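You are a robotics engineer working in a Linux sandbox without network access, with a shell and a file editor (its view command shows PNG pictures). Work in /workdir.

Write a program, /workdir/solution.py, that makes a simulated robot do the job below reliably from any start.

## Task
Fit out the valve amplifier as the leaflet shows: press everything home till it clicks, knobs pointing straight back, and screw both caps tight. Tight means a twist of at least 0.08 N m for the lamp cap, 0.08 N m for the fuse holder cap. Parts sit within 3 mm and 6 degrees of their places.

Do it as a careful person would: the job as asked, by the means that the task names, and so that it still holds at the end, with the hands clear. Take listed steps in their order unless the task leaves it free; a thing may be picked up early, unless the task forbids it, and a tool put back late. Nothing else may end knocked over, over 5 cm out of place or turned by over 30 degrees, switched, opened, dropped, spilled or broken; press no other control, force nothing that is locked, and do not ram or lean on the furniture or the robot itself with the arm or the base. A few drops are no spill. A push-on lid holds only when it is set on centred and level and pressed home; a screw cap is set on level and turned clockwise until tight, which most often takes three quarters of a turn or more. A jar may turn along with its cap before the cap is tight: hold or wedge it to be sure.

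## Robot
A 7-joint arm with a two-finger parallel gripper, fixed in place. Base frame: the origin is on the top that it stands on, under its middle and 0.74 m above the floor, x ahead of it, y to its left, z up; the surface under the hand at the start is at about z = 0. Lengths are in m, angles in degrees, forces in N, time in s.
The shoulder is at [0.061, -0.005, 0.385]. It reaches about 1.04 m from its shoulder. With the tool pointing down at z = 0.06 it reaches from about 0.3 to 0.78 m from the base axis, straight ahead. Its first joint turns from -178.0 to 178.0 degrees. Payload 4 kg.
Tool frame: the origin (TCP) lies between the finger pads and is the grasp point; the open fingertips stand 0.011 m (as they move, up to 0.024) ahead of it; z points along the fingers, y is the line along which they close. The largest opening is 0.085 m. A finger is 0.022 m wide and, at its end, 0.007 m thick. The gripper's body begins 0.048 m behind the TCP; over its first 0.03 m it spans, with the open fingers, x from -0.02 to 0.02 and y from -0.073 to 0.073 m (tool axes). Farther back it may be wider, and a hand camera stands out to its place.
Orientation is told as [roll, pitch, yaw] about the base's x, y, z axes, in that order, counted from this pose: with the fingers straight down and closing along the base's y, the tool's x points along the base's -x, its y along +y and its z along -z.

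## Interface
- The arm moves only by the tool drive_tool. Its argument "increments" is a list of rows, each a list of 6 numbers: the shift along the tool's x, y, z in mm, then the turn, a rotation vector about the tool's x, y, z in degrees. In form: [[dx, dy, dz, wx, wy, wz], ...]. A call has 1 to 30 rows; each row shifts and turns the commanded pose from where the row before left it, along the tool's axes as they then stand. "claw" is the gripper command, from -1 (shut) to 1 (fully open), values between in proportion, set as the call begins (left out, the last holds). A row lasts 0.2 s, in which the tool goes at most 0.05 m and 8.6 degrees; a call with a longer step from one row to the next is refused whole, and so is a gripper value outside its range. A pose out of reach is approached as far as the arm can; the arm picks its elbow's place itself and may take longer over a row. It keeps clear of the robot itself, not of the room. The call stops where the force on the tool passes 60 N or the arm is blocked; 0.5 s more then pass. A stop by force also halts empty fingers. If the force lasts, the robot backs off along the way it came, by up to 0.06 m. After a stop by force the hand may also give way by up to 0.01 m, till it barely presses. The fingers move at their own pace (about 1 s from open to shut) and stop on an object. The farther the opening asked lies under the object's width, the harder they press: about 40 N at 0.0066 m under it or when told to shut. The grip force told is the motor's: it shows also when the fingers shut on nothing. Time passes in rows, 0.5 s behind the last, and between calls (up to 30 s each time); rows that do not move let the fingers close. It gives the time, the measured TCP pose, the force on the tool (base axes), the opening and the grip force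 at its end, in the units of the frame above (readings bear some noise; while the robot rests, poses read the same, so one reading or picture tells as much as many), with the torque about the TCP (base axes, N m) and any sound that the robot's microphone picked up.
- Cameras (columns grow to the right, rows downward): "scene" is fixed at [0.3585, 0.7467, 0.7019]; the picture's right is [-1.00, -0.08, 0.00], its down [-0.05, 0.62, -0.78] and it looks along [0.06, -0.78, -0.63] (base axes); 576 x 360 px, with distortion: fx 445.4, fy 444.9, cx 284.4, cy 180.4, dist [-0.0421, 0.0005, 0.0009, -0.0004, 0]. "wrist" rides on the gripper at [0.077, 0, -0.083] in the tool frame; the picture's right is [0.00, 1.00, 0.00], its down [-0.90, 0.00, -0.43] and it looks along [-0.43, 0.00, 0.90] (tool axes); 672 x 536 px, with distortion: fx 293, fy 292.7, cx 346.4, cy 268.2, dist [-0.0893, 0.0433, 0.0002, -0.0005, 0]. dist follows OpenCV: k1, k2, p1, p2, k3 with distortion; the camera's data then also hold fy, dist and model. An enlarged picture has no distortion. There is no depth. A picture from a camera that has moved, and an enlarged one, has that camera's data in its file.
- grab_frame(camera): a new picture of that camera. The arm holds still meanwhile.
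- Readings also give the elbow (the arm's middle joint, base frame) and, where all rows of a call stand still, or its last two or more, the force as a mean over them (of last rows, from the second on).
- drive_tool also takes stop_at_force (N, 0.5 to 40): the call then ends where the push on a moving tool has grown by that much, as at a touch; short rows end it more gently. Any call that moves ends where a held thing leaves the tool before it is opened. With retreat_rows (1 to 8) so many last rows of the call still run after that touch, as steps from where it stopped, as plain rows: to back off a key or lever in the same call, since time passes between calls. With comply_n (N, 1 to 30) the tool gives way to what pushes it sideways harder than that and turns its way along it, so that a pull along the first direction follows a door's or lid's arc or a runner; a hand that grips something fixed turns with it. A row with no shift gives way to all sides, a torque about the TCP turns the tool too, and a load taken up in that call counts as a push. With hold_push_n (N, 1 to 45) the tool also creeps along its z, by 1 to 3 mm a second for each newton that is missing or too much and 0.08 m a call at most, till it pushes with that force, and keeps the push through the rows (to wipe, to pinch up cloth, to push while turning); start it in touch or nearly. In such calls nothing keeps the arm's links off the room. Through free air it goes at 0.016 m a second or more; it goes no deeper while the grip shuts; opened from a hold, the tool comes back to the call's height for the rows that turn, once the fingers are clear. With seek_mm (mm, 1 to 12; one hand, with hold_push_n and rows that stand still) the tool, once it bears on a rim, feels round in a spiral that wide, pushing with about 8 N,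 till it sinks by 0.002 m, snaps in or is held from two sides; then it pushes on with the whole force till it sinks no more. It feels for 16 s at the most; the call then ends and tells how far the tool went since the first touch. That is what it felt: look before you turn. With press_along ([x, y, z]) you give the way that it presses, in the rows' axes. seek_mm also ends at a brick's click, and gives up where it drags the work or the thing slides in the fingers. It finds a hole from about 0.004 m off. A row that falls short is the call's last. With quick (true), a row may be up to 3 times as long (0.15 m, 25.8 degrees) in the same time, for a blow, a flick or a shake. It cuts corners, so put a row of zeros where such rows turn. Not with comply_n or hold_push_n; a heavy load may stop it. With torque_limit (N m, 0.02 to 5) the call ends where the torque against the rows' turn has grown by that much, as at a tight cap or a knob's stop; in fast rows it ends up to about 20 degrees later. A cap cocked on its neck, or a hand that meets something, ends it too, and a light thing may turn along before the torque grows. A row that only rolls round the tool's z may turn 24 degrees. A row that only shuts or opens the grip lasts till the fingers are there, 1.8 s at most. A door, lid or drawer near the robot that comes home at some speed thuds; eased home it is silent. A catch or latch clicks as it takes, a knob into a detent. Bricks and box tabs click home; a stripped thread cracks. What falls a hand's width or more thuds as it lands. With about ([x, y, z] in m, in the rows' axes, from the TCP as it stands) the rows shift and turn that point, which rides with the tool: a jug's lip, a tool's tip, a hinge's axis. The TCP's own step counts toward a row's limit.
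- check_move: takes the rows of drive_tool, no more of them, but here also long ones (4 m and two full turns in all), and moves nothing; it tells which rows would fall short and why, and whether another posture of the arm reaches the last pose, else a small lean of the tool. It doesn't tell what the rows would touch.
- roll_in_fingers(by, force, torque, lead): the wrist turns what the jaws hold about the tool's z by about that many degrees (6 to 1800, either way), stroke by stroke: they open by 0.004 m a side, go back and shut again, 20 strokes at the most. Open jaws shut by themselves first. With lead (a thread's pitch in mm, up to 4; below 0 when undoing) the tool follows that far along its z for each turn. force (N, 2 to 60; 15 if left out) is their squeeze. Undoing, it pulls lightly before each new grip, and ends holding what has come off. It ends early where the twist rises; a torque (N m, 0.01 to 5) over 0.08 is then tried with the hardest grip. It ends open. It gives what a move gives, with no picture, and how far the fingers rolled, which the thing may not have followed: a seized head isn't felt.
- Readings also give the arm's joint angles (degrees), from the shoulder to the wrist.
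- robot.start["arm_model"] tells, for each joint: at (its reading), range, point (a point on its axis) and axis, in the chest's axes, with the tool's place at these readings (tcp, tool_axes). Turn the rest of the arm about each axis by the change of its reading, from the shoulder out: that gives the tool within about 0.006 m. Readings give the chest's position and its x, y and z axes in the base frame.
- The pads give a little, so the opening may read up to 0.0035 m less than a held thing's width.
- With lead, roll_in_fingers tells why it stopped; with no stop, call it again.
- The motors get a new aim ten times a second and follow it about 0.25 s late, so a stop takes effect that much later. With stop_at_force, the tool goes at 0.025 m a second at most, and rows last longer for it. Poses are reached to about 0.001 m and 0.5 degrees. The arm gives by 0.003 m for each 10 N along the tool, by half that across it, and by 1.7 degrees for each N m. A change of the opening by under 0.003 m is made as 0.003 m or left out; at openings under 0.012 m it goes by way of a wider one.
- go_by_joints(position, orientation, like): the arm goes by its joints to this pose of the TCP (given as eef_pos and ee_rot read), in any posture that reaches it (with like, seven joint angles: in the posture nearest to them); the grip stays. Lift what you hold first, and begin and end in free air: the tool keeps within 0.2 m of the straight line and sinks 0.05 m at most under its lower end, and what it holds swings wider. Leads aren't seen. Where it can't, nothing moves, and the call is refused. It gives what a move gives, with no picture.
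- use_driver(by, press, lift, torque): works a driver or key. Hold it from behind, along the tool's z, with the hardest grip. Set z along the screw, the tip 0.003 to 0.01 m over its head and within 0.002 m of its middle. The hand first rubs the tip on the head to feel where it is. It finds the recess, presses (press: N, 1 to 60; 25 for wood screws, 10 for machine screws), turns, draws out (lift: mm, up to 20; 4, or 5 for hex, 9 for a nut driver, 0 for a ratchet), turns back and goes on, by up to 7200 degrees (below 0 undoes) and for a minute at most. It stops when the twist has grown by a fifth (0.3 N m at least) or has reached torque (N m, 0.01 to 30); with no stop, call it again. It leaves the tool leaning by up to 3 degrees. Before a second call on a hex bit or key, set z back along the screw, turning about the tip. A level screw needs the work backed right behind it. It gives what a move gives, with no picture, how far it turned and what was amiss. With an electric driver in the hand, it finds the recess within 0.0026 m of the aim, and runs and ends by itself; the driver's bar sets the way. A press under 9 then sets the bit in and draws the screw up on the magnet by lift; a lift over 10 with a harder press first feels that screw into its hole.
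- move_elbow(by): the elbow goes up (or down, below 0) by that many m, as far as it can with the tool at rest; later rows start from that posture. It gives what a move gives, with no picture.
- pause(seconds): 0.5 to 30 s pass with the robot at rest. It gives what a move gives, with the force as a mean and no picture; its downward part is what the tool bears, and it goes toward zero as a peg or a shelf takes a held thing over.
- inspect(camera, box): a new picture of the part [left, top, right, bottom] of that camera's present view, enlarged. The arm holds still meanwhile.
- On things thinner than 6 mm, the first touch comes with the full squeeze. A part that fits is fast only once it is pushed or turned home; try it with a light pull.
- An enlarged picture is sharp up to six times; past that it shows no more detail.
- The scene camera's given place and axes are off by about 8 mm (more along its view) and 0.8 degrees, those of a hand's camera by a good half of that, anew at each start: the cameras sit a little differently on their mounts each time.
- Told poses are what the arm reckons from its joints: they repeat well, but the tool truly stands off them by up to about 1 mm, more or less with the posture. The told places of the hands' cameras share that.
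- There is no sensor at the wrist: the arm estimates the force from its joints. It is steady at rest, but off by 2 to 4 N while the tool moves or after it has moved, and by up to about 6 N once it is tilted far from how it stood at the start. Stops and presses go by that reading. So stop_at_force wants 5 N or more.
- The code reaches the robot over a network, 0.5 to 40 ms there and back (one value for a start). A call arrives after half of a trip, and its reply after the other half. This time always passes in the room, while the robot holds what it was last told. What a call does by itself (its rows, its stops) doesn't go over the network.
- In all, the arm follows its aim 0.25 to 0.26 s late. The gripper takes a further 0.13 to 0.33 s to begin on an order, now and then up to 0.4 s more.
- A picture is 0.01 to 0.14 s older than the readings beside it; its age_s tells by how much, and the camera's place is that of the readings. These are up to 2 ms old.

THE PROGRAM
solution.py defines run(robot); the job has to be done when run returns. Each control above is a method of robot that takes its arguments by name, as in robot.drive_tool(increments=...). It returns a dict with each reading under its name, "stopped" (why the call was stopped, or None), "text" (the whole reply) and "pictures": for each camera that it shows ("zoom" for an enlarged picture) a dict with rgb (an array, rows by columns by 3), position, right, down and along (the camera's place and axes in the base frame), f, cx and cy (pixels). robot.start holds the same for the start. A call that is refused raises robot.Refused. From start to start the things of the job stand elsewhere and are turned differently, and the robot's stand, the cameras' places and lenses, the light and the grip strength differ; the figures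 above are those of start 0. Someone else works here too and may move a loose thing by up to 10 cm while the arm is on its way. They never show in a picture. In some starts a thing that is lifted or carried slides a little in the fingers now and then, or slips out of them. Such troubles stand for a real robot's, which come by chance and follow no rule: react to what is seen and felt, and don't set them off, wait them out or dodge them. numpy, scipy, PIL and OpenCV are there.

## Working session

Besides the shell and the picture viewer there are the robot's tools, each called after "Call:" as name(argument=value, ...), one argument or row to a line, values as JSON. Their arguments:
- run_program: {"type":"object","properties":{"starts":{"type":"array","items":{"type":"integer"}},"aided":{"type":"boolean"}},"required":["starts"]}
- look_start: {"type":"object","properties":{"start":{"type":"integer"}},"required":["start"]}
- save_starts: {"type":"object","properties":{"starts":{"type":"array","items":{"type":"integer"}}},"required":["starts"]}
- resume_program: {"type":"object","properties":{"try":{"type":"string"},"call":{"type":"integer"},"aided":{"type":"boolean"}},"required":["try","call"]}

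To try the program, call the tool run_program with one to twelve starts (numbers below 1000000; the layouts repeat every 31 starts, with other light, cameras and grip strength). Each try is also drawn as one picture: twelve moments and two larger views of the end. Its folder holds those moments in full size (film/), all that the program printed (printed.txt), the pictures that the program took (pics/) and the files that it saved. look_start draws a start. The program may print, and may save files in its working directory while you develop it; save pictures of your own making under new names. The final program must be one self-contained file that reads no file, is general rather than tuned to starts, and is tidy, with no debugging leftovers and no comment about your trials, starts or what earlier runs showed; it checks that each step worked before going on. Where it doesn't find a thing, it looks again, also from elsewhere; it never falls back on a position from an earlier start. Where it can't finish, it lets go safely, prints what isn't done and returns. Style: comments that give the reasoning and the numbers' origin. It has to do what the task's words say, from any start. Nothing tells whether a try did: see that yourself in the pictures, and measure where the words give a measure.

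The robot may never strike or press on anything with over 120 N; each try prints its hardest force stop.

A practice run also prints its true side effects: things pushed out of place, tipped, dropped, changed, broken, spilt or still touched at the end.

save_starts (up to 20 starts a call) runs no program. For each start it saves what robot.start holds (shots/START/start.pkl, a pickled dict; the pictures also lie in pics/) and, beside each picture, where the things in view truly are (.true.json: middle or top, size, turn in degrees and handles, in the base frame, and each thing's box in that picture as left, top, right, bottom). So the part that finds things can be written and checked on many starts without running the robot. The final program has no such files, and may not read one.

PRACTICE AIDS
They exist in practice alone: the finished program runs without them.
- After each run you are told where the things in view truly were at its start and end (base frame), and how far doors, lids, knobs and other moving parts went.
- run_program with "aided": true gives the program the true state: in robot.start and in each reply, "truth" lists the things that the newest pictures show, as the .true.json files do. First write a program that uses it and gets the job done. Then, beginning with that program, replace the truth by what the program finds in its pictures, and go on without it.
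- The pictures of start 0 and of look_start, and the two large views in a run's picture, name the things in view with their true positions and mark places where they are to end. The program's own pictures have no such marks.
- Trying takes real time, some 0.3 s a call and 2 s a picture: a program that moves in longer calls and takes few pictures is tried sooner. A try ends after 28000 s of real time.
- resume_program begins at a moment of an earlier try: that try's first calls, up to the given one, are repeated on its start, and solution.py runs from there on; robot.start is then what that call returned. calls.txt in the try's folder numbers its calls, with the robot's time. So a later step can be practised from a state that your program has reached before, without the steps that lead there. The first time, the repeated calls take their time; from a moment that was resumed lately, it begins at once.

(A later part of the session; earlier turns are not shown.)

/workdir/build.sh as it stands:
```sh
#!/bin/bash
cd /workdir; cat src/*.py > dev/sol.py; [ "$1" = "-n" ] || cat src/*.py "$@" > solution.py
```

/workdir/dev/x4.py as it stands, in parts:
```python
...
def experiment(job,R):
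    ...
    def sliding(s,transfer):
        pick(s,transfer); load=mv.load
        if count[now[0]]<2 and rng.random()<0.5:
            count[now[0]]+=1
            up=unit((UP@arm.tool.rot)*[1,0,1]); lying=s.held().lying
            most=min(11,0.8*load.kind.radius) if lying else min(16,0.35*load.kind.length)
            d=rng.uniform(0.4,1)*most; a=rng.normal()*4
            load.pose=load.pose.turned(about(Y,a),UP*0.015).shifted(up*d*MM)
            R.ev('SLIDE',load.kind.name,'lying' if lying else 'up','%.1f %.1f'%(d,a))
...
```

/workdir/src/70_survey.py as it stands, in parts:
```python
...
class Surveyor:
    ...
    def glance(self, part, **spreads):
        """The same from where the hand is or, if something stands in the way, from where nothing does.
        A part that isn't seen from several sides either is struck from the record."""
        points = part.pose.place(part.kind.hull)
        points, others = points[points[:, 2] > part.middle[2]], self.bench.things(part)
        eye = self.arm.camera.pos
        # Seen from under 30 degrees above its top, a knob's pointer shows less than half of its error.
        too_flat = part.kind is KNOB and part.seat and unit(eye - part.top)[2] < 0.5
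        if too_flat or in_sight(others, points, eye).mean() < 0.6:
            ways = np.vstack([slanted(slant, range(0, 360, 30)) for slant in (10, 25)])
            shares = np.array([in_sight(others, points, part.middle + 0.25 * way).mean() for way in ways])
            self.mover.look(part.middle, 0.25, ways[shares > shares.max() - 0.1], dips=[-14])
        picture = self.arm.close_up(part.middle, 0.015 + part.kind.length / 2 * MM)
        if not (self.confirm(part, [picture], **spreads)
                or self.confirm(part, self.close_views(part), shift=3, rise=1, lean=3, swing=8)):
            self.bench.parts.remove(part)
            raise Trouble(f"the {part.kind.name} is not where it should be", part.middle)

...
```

```bash
cd /workdir; sed -e 's/^            up=unit.*$/            lying=s.held().lying/' -e 's/^            most=.*$/            most=min(15,0.8*load.kind.length)/' -e 's/^            d=rng.uniform(0.4,1).*$/            d=rng.uniform(0.5,1)*most*rng.choice([-1,-1,1]); a=0/' -e 's/^            load.pose=load.pose.turned.*$/            load.pose=load.pose@Pose(UP*d*MM)/' -e 's/if count\[now\[0\]\]<2 and rng.random()<0.5:/if count[now[0]]<1 and rng.random()<0.6 and abs(load.pose.axis[1])<0.7:/' dev/x4.py > dev/x5.py; sed -n 5,18p dev/x5.py; ./build.sh dev/dev.py dev/x5.py; sed -i 's/part.top)\[2\] < 0.5/part.top)[2] < 0.88/' solution.py; grep -c "0.88" solution.py; python3 -c "import ast;ast.parse(open('solution.py').read())"
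```

```text
    rng=np.random.default_rng(int(R.start['pictures']['wrist']['rgb'].sum())%100000)
    pick=Handler.pick; count=collections.Counter(); now=[None]; lost=[]
    def sliding(s,transfer):
        pick(s,transfer); load=mv.load
        if count[now[0]]<1 and rng.random()<0.6 and abs(load.pose.axis[1])<0.7:
            count[now[0]]+=1
            lying=s.held().lying
            most=min(15,0.8*load.kind.length)
            d=rng.uniform(0.5,1)*most*rng.choice([-1,-1,1]); a=0
            load.pose=load.pose@Pose(UP*d*MM)
            R.ev('SLIDE',load.kind.name,'lying' if lying else 'up','%.1f %.1f'%(d,a))
    Handler.pick=sliding
    job.surveyor.find_chassis(); job.surveyor.search()
    for k,seat in enumerate(SEATS):
1
```

Call:
run_program(
  starts=[182,184,186,188],
  aided=true,
)

```text
start 182: the program ran to its end; ended at 1453 s after 936 calls; force stops 0; side effects: none; picture: runs/040_start182/film.png
truly, at the start (base frame, m): amplifier chassis middle [0.417, 0.021, 0.057], turned -135.0 degrees; preamp valve middle [0.648, 0.37, 0.01], turned 99.0 degrees; valve shield middle [0.335, -0.265, 0.014], turned -121.0 degrees; preamp valve middle [0.696, 0.336, 0.01], turned 27.0 degrees; valve shield middle [0.247, -0.295, 0.02], turned -104.0 degrees; preamp valve middle [0.566, 0.229, 0.041], turned -135.0 degrees; valve shield middle [0.25, -0.383, 0.014], turned 139.0 degrees; power valve middle [0.694, 0.27, 0.05], turned -135.0 degrees; power valve middle [0.652, 0.228, 0.05], turned -135.0 degrees; rectifier valve middle [0.609, 0.185, 0.055], turned -135.0 degrees; amplifier knob middle [0.204, -0.217, 0.017], turned -170.0 degrees; amplifier knob middle [0.161, -0.261, 0.017], turned -85.0 degrees; amplifier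 knob middle [0.209, -0.151, 0.017], turned -145.0 degrees; amplifier knob middle [0.166, -0.195, 0.017], turned -105.0 degrees; amplifier knob middle [0.122, -0.239, 0.017], turned 170.0 degrees; pilot bulb middle [0.142, -0.293, 0.013], turned 129.0 degrees
truly, at the end (base frame, m): amplifier chassis middle [0.417, 0.021, 0.057], turned -135.0 degrees; valve shield middle [0.522, 0.129, 0.083], turned -30.0 degrees; valve shield middle [0.444, 0.051, 0.083], turned 131.0 degrees; valve shield middle [0.483, 0.09, 0.083], turned -120.0 degrees; power valve middle [0.354, -0.039, 0.094], turned 141.0 degrees; power valve middle [0.398, 0.005, 0.094], turned 180.0 degrees; rectifier valve middle [0.31, -0.083, 0.099], turned -150.0 degrees; amplifier knob middle [0.323, 0.023, 0.064], turned -134.0 degrees; amplifier knob middle [0.479, 0.179, 0.064], turned -135.0 degrees; amplifier knob middle [0.416, 0.117, 0.064], turned -136.0 degrees; amplifier knob middle [0.354, 0.054, 0.064], turned -135.0 degrees; amplifier knob middle [0.385, 0.086, 0.064], turned -134.0 degrees; amplifier knob middle [0.448, 0.148, 0.064], turned -137.0 degrees; lamp cap middle [0.288, -0.012, 0.073], turned -90.0 degrees; fuse holder cap middle [0.255, -0.045, 0.079], turned -107.0 degrees; knob board middle [0.187, -0.209, 0.01], turned -135.0 degrees
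lost []
done 19 t1453 cpu91 calls 936 rss 464 13 troubles 143:the knob has slid in the fingers | 173:the knob has slid in the fingers | 253:the knob has slid in the fingers

start 184: the program ran to its end; ended at 1155 s after 779 calls; force stops 0; side effects: none; picture: runs/040_start184/film.png
truly, at the start (base frame, m): amplifier chassis middle [0.28, 0.21, 0.057], turned -90.0 degrees; preamp valve middle [0.238, 0.582, 0.041], turned -90.0 degrees; valve shield middle [0.51, -0.083, 0.014], turned -8.0 degrees; preamp valve middle [0.238, 0.522, 0.041], turned -90.0 degrees; valve shield middle [0.384, -0.002, 0.014], turned 88.0 degrees; preamp valve middle [0.238, 0.462, 0.041], turned -90.0 degrees; valve shield middle [0.348, -0.18, 0.039], turned -90.0 degrees; power valve middle [0.3, 0.582, 0.05], turned -90.0 degrees; power valve middle [0.3, 0.522, 0.05], turned -90.0 degrees; rectifier valve middle [0.3, 0.462, 0.055], turned -90.0 degrees; amplifier knob middle [0.298, -0.047, 0.017], turned -70.0 degrees; amplifier knob middle [0.298, -0.109, 0.017], turned -125.0 degrees; amplifier knob middle [0.298, -0.171, 0.017], turned -40.0 degrees; amplifier knob middle [0.255, -0.059, 0.017], turned -100.0 degrees; amplifier knob middle [0.255, -0.121, 0.017], turned -60.0 degrees; amplifier knob middle [0.255, -0.183, 0.017], turned -145.0 degrees
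truly, at the end (base frame, m): amplifier chassis middle [0.28, 0.21, 0.057], turned -90.0 degrees; valve shield middle [0.278, 0.25, 0.083], turned 135.0 degrees; valve shield middle [0.278, 0.305, 0.083], turned 104.0 degrees; valve shield middle [0.278, 0.36, 0.083], turned 105.0 degrees; power valve middle [0.278, 0.123, 0.094], turned -120.0 degrees; power valve middle [0.278, 0.185, 0.094], turned -91.0 degrees; rectifier valve middle [0.278, 0.06, 0.099], turned -157.0 degrees; amplifier knob middle [0.212, 0.145, 0.064], turned -91.0 degrees; amplifier knob middle [0.212, 0.321, 0.064], turned -92.0 degrees; amplifier knob middle [0.212, 0.233, 0.064], turned -90.0 degrees; amplifier knob middle [0.212, 0.189, 0.064], turned -90.0 degrees; amplifier knob middle [0.212, 0.277, 0.064], turned -90.0 degrees; amplifier knob middle [0.212, 0.365, 0.064], turned -89.0 degrees; lamp cap middle [0.212, 0.095, 0.073], turned -45.0 degrees; fuse holder cap middle [0.212, 0.048, 0.079], turned -45.0 degrees; knob board middle [0.28, -0.115, 0.01], turned -90.0 degrees
lost []
done 19 t1155 cpu54 calls 779 rss 406 8 troubles 118:the knob has slid in the fingers | 197:the knob has slid in the fingers | 404:the lamp cap has slid in the fingers

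start 186: the program ran to its end; ended at 3955 s after 2428 calls; force stops 0; side effects: none; picture: runs/040_start186/film.png
truly, at the start (base frame, m): amplifier chassis middle [0.356, -0.034, 0.057], turned -135.0 degrees; preamp valve middle [0.588, 0.245, 0.041], turned -136.0 degrees; valve shield middle [0.211, -0.281, 0.039], turned -135.0 degrees; preamp valve middle [0.543, 0.267, 0.011], turned -145.0 degrees; valve shield middle [0.162, -0.332, 0.022], turned 73.0 degrees; preamp valve middle [0.502, 0.161, 0.041], turned -136.0 degrees; valve shield middle [0.125, -0.384, 0.022], turned -146.0 degrees; power valve middle [0.631, 0.201, 0.05], turned -136.0 degrees; power valve middle [0.588, 0.159, 0.05], turned -136.0 degrees; rectifier valve middle [0.545, 0.117, 0.055], turned -136.0 degrees; amplifier knob middle [0.178, -0.244, 0.017], turned -115.0 degrees; amplifier knob middle [0.134, -0.288, 0.017], turned -170.0 degrees; amplifier knob middle [0.09, -0.332, 0.017], turned -85.0 degrees; amplifier knob middle [0.139, -0.222, 0.017], turned -145.0 degrees; amplifier knob middle [0.095, -0.266, 0.017], turned -105.0 degrees; amplifier knob middle [0.051, -0.31, 0.017], turned 170.0 degrees
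truly, at the end (base frame, m): amplifier chassis middle [0.356, -0.034, 0.057], turned -135.0 degrees; preamp valve middle [0.507, 0.103, 0.046], turned -119.0 degrees; valve shield middle [0.461, 0.073, 0.083], turned -90.0 degrees; valve shield middle [0.422, 0.034, 0.083], turned -45.0 degrees; valve shield middle [0.383, -0.005, 0.083], turned 105.0 degrees; power valve middle [0.293, -0.094, 0.094], turned -150.0 degrees; power valve middle [0.337, -0.051, 0.094], turned 165.0 degrees; rectifier valve middle [0.248, -0.138, 0.099], turned 149.0 degrees; amplifier knob middle [0.262, -0.032, 0.064], turned -135.0 degrees; amplifier knob middle [0.355, 0.061, 0.064], turned -135.0 degrees; amplifier knob middle [0.417, 0.123, 0.064], turned -136.0 degrees; amplifier knob middle [0.293, -0.001, 0.064], turned -135.0 degrees; amplifier knob middle [0.324, 0.03, 0.064], turned -135.0 degrees; amplifier knob middle [0.386, 0.092, 0.064], turned -136.0 degrees; lamp cap middle [0.226, -0.067, 0.073], turned -89.0 degrees; fuse holder cap middle [0.193, -0.101, 0.079], turned -75.0 degrees
lost [12]
done 18 t3955 cpu294 calls 2428 rss 564 11 troubles 183:the knob has slid in the fingers | 247:the knob cannot be put there as it is he | 294:the fingers met something

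start 188: the program ran to its end; ended at 2047 s after 1278 calls; force stops 0; side effects: none; picture: runs/040_start188/film.png
truly, at the start (base frame, m): amplifier chassis middle [0.274, 0.21, 0.057], turned -88.0 degrees; preamp valve middle [0.238, 0.582, 0.041], turned -90.0 degrees; valve shield middle [0.35, -0.021, 0.022], turned -178.0 degrees; preamp valve middle [0.189, 0.516, 0.01], turned -162.0 degrees; valve shield middle [0.34, -0.118, 0.039], turned -94.0 degrees; preamp valve middle [0.238, 0.462, 0.041], turned -90.0 degrees; valve shield middle [0.336, -0.182, 0.039], turned -94.0 degrees; power valve middle [0.3, 0.582, 0.05], turned -90.0 degrees; power valve middle [0.3, 0.522, 0.05], turned -90.0 degrees; rectifier valve middle [0.3, 0.462, 0.055], turned -90.0 degrees; amplifier knob middle [0.295, -0.046, 0.017], turned -74.0 degrees; amplifier knob middle [0.291, -0.108, 0.017], turned -129.0 degrees; amplifier knob middle [0.287, -0.17, 0.017], turned -44.0 degrees; amplifier knob middle [0.252, -0.055, 0.017], turned -104.0 degrees; amplifier knob middle [0.247, -0.117, 0.017], turned -64.0 degrees; amplifier knob middle [0.243, -0.179, 0.017], turned -149.0 degrees
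truly, at the end (base frame, m): amplifier chassis middle [0.274, 0.21, 0.057], turned -88.0 degrees; valve shield middle [0.27, 0.25, 0.083], turned -167.0 degrees; valve shield middle [0.268, 0.305, 0.083], turned -12.0 degrees; valve shield middle [0.266, 0.359, 0.083], turned 107.0 degrees; power valve middle [0.275, 0.123, 0.094], turned -118.0 degrees; power valve middle [0.273, 0.185, 0.094], turned -163.0 degrees; rectifier valve middle [0.299, 0.461, 0.055], turned -89.0 degrees; amplifier knob middle [0.208, 0.142, 0.064], turned -87.0 degrees; amplifier knob middle [0.2, 0.362, 0.064], turned -88.0 degrees; amplifier knob middle [0.202, 0.318, 0.064], turned -88.0 degrees; amplifier knob middle [0.207, 0.186, 0.064], turned -87.0 degrees; amplifier knob middle [0.205, 0.23, 0.064], turned -88.0 degrees; amplifier knob middle [0.203, 0.274, 0.064], turned -89.0 degrees; lamp cap middle [0.21, 0.092, 0.073], turned -43.0 degrees; fuse holder cap middle [0.212, 0.045, 0.079], turned -44.0 degrees; valve stand middle [0.27, 0.523, 0.01], turned -92.0 degrees
lost [18]
done 18 t2047 cpu113 calls 1278 rss 481 22 troubles 132:the knob has slid in the fingers | 186:the knob has slid in the fingers | 211:the knob cannot be put there as it is he
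```

```bash
cd /workdir; seg(){ awk "/== seat $2 /{p=1} /== seat $(($2+1)) /{p=0} p" runs/040_start$1/ev.txt | cut -c1-135; }; echo 188:18; seg 188 18 | head -50; echo 186:12; seg 186 12 | head -24; echo; awk '$1>280&&$1<330' runs/040_start186/ev.txt | cut -c1-130
```

```text
188:18
968 t1483 == seat 18 rectifier
968 t1483 PLAN rectifier (299 461 54) up0 c0.2 a15 h40 tilt15 -> seat cpu0
971 t1488  glance rectifier 62/80 d (-0.1 0.1 0.0) a0.2 z8.8  T(-0.5 -0.7 -0.7)/0 
975 t1495  grip w28.4/29.0 f42 off (-0.3 -0.2 -0.9)
976 t1496 SLIDE rectifier up 11.3 0.0
980 t1503  held 12/36 d (-1.2 0.7 18.2) a0.6   T(-0.2 -0.4 28.6)/0
981 t1503  refit s0.55 (0.3 0.2 0.0) 0.16
985 t1513 STOP stopped in row 2: it sank and bears again, or is held from two sides; the commanded pose is now the measured o
986 t1514 HEARD pop
987 t1514  held 13/41 d (-2.0 0.8 11.9) a4.6   T(1.7 -1.5 22.9)/0
993 t1535  held 13/41 d (-0.9 0.4 12.1) a2.9   T(1.6 -0.4 23.0)/6
999 t1556  held 16/44 d (-1.5 0.8 11.2) a2.5   T(0.2 -0.8 21.8)/7
999 t1556 TROUBLE the rectifier does not go in
1000 t1556  held 12/47 d (-1.6 0.5 11.6) a2.5   T(0.0 -1.0 22.1)/7
1002 t1557  held 15/40 d (-0.7 0.2 12.1) a3.4   T(2.2 -1.6 22.8)/5
1003 t1557  refit s0.49 (0.1 -0.3 0.0) 0.05
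1007 t1567 STOP stopped in row 2: it sank and bears again, or is held from two sides; the commanded pose is now the measured o
1009 t1568  held 14/37 d (2.3 -0.3 15.5) a1.9   T(1.1 -0.9 26.1)/6
1013 t1578 STOP stopped in row 2: it sank and bears again, or is held from two sides; the commanded pose is now the measured o
1015 t1579  held 15/40 d (-0.3 0.0 12.5) a1.8   T(1.4 -1.2 22.7)/5
1019 t1585 STOP stopped in row 2: it sank and bears again, or is held from two sides; the commanded pose is now the measured o
1020 t1586 HEARD pop
1021 t1586  held 14/37 d (2.7 -0.6 15.0) a3.4   T(1.0 -0.6 25.4)/4
1021 t1586 TROUBLE the rectifier does not go in
1022 t1586  held 18/37 d (2.9 -0.5 15.0) a3.4   T(1.1 -0.6 25.3)/4
1025 t1593  held 17/34 d (-0.0 0.7 13.0) a0.4   T(0.2 0.0 23.9)/5
1029 t1605 STOP stopped in row 2: it sank and bears again, or is held from two sides; the commanded pose is now the measured o
1031 t1606  held 18/35 d (-0.9 -0.3 11.4) a2.2   T(0.3 0.1 22.1)/4
1035 t1618 STOP stopped in row 2: it sank and bears again, or is held from two sides; the commanded pose is now the measured o
1037 t1619  held 20/32 d (-1.3 -1.5 11.2) a4.5   T(0.4 0.4 21.9)/5
1041 t1627 STOP stopped in row 2: it sank and bears again, or is held from two sides; the commanded pose is now the measured o
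1043 t1628  held 18/35 d (-0.4 -0.6 11.9) a2.6   T(0.9 0.4 22.3)/5
1043 t1628 TROUBLE the rectifier does not go in
1044 t1628  held 20/35 d (-0.4 -0.6 11.7) a2.3   T(0.8 0.3 22.1)/5
1047 t1631  held 17/32 d (0.1 0.9 13.1) a0.6   T(0.2 -0.6 23.8)/6
1051 t1643 STOP stopped in row 2: it sank and bears again, or is held from two sides; the commanded pose is now the measured o
1053 t1644  held 18/34 d (-0.6 -0.6 12.0) a2.7   T(0.8 0.6 22.3)/4
1057 t1653 STOP stopped in row 2: it sank and bears again, or is held from two sides; the commanded pose is now the measured o
1059 t1654  held 16/37 d (-1.1 -0.9 11.8) a3.5   T(0.8 1.0 21.9)/3
1063 t1663 STOP stopped in row 2: it sank and bears again, or is held from two sides; the commanded pose is now the measured o
1065 t1664  held 19/33 d (-1.2 -0.6 12.1) a3.1   T(0.2 0.2 22.4)/4
1065 t1664 TROUBLE the rectifier does not go in
1066 t1664  held 19/36 d (-0.9 -0.4 12.0) a2.3   T(0.2 -0.2 22.3)/4
1069 t1667  held 14/33 d (-0.4 0.2 11.9) a0.8   T(-0.2 -1.7 22.0)/5
1073 t1676 STOP stopped in row 2: it sank and bears again, or is held from two sides; the commanded pose is now the measured o
1075 t1677  held 16/37 d (-0.6 -0.5 11.6) a2.5   T(0.0 0.2 21.3)/3
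1079 t1688 STOP stopped in row 2: it sank and bears again, or is held from two sides; the commanded pose is now the measured o
1081 t1689  held 19/35 d (-0.7 -0.7 11.4) a2.0   T(0.1 -0.6 21.5)/3
1085 t1698 STOP stopped in row 2: it sank and bears again, or is held from two sides; the commanded pose is now the measured o
1087 t1699  held 17/35 d (0.1 0.3 12.4) a0.4   T(0.5 -0.1 22.0)/3
186:12
931 t1462 == seat 12 preamp valve
948 t1478 study (566.5 181.2) missing {'preamp valve': 1}
958 t1498 examine preamp valve (599 331 9) LY-44/90 42/93 NO 
969 t1521 examine preamp valve (508 104 27) up0 25/58 NO T(1.8 1.8 -19.0)/25
980 t1542 examine preamp valve (687 430 10) LY150/88 29/98 NO 
999 t1569 study (115.4 -278.1) missing {'preamp valve': 1}
1013 t1603 examine preamp valve (292 -184 124) LY-135/89 18/69 NO 
1031 t1623 study (354.7 -33.3) missing {'preamp valve': 1}
1050 t1654 study (-70.5 -315.0) missing {'preamp valve': 1}
1060 t1674 examine preamp valve (-323 -126 13) LY-43/103 12/71 NO 
1070 t1689 examine preamp valve (-252 -85 9) LY76/94 13/19 NO 
1089 t1717 study (638.9 389.8) missing {'preamp valve': 1}
1098 t1729 examine preamp valve (889 495 10) LY57/89 7/77 NO 
1107 t1746 examine preamp valve (735 478 9) LY-45/90 45/94 NO 
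1116 t1759 examine preamp valve (594 338 9) LY-45/89 43/93 NO 
1137 t1797 study (-98.9 -193.0) missing {'preamp valve': 1}
1150 t1824 examine preamp valve (-217 -447 10) LY-46/89 20/30 NO 
1150 t1824  NOCROSS (-158.2 27.7 181.3) tilt34 [ 105.   48.  -55.  128.   16.   44. -110.] [-142.   42.   -4.  100.  -28.   36.  -21.]
1150 t1824  NOCROSS (-158.2 27.7 181.3) tilt34 [ 105.   48.  -55.  128.   16.   44. -110.] [-142.   42.   -4.  100.  -28.   36.  -21.]
1152 t1832  NOCROSS (-158.2 27.7 181.3) tilt34 [ 105.   48.  -55.  128.   16.   44. -110.] [-144.   15.    2.   98.   -0.   67.    0.]
1162 t1847 examine preamp valve (-101 -9 10) LY91/87 15/95 NO 
1181 t1875 study (412.4 334.0) missing {'preamp valve': 1}
1193 t1899 examine preamp valve (509 107 27) up0 33/64 NO T(2.5 4.9 -18.8)/25
1203 t1914 examine preamp valve (505 113 27) LY-76/117 19/55 NO T(-1.2 10.3 -18.9)/25

283 t414  held 67/66 d (-0.3 0.6 0.2) a0.5  TAKEN T(-1.8 1.6 6.1)/1
283 t414  inserted foot (-0.5 0.1 67.3) clicks 0
286 t416  glance fuse 88/73 d (-0.3 -0.0 -0.7) a0.9 z51.1  T(-1.5 1.3 -0.9)/0 
286 t416 == seat 7 bulb
286 t416 PLAN bulb (259 -272 4) LY116/87 c9.7 a90 h0 tilt3 -> lay cpu2
290 t425  glance bulb 90/94 d (0.1 0.0 0.0) a0.2 z3.9   
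294 t430 TROUBLE the fingers met something
314 t452 study (266.2 -285.6) missing {}
314 t452 PLAN bulb (259 -272 4) LY116/88 c11.1 DRAG (15.0 -26.0 0.0) tilt15 cpu3
320 t469  glance bulb 94/93 d (-0.4 -0.4 0.0) a0.5 z4.2   
327 t478  glance bulb 10/0 d (-0.5 -1.8 0.0) a4.5 z4.2   FAIL
```

```bash
cd /workdir; seg(){ awk "/== seat $2 /{p=1} /== seat $(($2+1)) /{p=0} p" runs/040_start$1/ev.txt | cut -c1-135; }; seg 186 10 | head -50; seg 186 11 | head -40; seg 188 18 | tail -4
```

```text
632 t966 == seat 10 preamp valve
632 t966 PLAN preamp valve (501 162 40) up0 c0.2 a0 h24 tilt0 -> seat cpu0
636 t973  glance preamp valve 71/80 d (0.2 0.2 0.0) a0.1 z12.8  T(-0.6 1.5 -0.7)/0 
640 t978  grip w20.3/21.0 f48 off (0.7 0.9 0.2)
641 t980 SLIDE preamp valve up -9.2 0.0
643 t982  held 53/86 d (-3.1 -0.7 6.7) a3.3  TAKEN T(-1.9 0.9 -2.4)/1
644 t982  refit s0.82 (-0.2 0.4 0.0) 0.05
650 t989  inserted foot (-0.2 -0.5 59.5) clicks 0
653 t992  glance preamp valve 42/79 d (-2.1 -0.1 0.4) a1.9 z58.8  T(6.5 3.0 2.3)/29 FAIL
664 t1008  glance3 preamp valve 27/52 d (-2.2 -1.3 0.6) a3.1 z58.8  T(6.5 3.0 2.3)/29 FAIL
664 t1008 TROUBLE the preamp valve is not where it should be
693 t1046 study (459.5 74.0) missing {'preamp valve': 1}
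704 t1070 examine preamp valve (705 221 9) LY-45/89 31/97 NO 
717 t1097 examine preamp valve (644 281 9) LY135/90 40/96 NO 
726 t1116 examine preamp valve (674 256 9) LY144/91 28/93 NO 
726 t1116 PLAN preamp valve (587 246 40) up1 c0.2 a0 h24 tilt1 -> seat cpu0
730 t1122  glance preamp valve 66/79 d (0.1 0.2 -0.0) a0.1 z12.6  T(-0.8 1.2 -0.9)/0 
734 t1127  grip w20.8/21.0 f49 off (-0.7 0.3 0.3)
738 t1132  held 75/88 d (0.0 0.5 0.8) a0.5  TAKEN T(-1.3 1.1 0.6)/4
739 t1132  refit s0.87 (-0.2 -0.0 0.0) 0.06
745 t1154  held 46/80 d (0.2 0.0 15.7) a2.8  TAKEN T(-1.4 0.9 12.3)/63
751 t1162  inserted foot (3.9 1.1 56.8) clicks 0
754 t1165  glance preamp valve 47/89 d (3.2 0.6 -0.6) a1.2 z57.0  T(-3.3 -1.1 4.5)/90 
764 t1182  top press False
764 t1182 TROUBLE the preamp valve does not click
792 t1214  glance4 preamp valve 22/66 d (1.5 2.5 0.1) a1.9 z57.0  T(-3.0 -1.2 4.5)/90 FAIL
792 t1214 study (462.7 73.9) missing {'preamp valve': 2}
801 t1231 examine preamp valve (431 63 61) LY144/91 65/86 ok T(-0.6 1.1 -1.1)/90
811 t1246 examine preamp valve (719 211 9) LY135/92 28/94 NO 
822 t1264 examine preamp valve (642 288 10) LY-45/90 40/93 NO 
833 t1283 examine preamp valve (674 273 10) LY-48/92 23/94 NO 
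833 t1283 PLAN preamp valve (431 63 61) LY144/91 c5.2 a45 h38 tilt46 -> seat cpu1
837 t1296  glance preamp valve 65/58 d (-0.7 -0.3 -0.0) a0.1 z62.2  T(-1.3 0.9 -1.1)/90 
844 t1303  sound dz0.3 tool-0.8
845 t1305  grip w20.3/21.0 f49 off (0.6 -0.2 0.6)
849 t1313  held 80/89 d (0.4 -0.5 0.4) a0.1  TAKEN T(-1.8 0.7 0.6)/2
850 t1313  refit s0.88 (-0.4 -0.2 0.0) 0.06
856 t1335  held 61/86 d (-0.4 1.0 3.8) a0.6  TAKEN T(-1.7 1.6 -15.4)/2
861 t1341  inserted foot (-0.7 0.5 45.4) clicks 0
864 t1344  glance preamp valve 79/75 d (0.0 -1.0 -0.0) a0.5 z52.7  T(-0.6 0.5 -7.8)/1 
876 t1366  top press True
876 t1366 == seat 11 preamp valve
876 t1366 PLAN preamp valve (541 267 10) LY-145/89 c6.6 END a90 h28 tilt1 -> lay cpu2
882 t1382  glance preamp valve 74/91 d (-0.2 -0.6 -0.0) a0.8 z10.0  T(-1.7 0.6 -0.7)/90 
885 t1386  sound dz0.0 tool0.6
886 t1387  grip w55.6/55.0 f49 off (0.3 0.3 -0.9)
896 t1408  glance preamp valve 42/59 d (0.8 3.1 -1.0) a7.2 z10.3  T(-2.2 -4.4 -0.6)/90 FAIL
908 t1426  glance3 preamp valve 65/80 d (1.0 8.2 -0.9) a6.2 z9.4  T(-1.3 0.9 -1.4)/90 
908 t1426 PLAN preamp valve (360 305 9) LY-6/90 c2.8 a37 h28 tilt53 -> seat cpu0
912 t1434  glance preamp valve 74/86 d (-0.2 0.2 -0.0) a0.2 z9.4  T(-1.5 1.0 -1.4)/90 
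915 t1438  sound dz0.0 tool-0.3
916 t1439  grip w20.8/21.0 f49 off (-0.8 -0.2 -0.3)
922 t1451  held 75/86 d (0.2 0.3 -0.2) a0.9  TAKEN T(-1.3 1.4 -0.4)/0
923 t1451  refit s0.63 (0.2 -0.2 0.0) 0.02
929 t1459  inserted foot (-0.7 0.4 53.0) clicks 1
1260 t2021 STOP stopped in row 2: it sank and bears again, or is held from two sides; the commanded pose is now the measured o
1262 t2022  held 17/39 d (-0.5 -0.9 13.2) a2.3   T(-0.0 0.1 21.6)/0
1266 t2027  glance rectifier 28/41 d (-3.1 -3.7 0.1) a3.3 z17.8  T(0.4 -0.9 8.3)/0 FAIL
1277 t2046  glance3 rectifier 22/48 d (1.2 -0.1 0.3) a2.1 z17.8  T(0.4 -0.9 8.3)/0 FAIL
```

```bash
cd /workdir; cat build.sh; wc -l src/*.py
```

```text
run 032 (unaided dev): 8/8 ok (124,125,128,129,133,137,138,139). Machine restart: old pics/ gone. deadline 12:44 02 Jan
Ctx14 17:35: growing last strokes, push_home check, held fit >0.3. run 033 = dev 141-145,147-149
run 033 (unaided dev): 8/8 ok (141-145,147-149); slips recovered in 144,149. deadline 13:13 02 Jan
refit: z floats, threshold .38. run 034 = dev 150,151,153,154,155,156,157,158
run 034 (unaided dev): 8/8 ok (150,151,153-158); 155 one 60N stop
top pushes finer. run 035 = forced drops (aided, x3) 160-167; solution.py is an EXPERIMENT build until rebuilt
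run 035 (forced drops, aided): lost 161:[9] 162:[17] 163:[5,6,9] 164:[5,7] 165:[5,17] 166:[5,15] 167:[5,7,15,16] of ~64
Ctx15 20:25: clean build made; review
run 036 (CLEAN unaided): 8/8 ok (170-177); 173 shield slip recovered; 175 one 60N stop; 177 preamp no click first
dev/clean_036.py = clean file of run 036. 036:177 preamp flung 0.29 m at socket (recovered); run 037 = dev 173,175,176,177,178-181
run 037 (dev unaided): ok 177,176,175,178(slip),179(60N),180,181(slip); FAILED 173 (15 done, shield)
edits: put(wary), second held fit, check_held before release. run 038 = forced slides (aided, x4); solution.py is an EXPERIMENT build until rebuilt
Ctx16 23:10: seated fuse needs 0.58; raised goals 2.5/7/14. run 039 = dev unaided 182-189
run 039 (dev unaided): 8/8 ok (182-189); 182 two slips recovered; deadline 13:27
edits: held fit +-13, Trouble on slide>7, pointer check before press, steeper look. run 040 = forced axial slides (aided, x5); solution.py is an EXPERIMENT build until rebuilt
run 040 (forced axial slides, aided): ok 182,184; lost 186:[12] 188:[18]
#!/bin/bash
cd /workdir; cat src/*.py > dev/sol.py; [ "$1" = "-n" ] || cat src/*.py "$@" > solution.py
    12 src/05_head.py
   167 src/10_geometry.py
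   129 src/20_robot.py
   139 src/25_pictures.py
   182 src/30_things.py
   171 src/35_parts.py
   256 src/40_vision.py
   119 src/50_arm.py
   100 src/55_bench.py
   307 src/57_finding.py
   150 src/60_motion.py
   376 src/65_grips.py
   256 src/70_survey.py
   363 src/80_handling.py
   138 src/90_job.py
  2865 total
```

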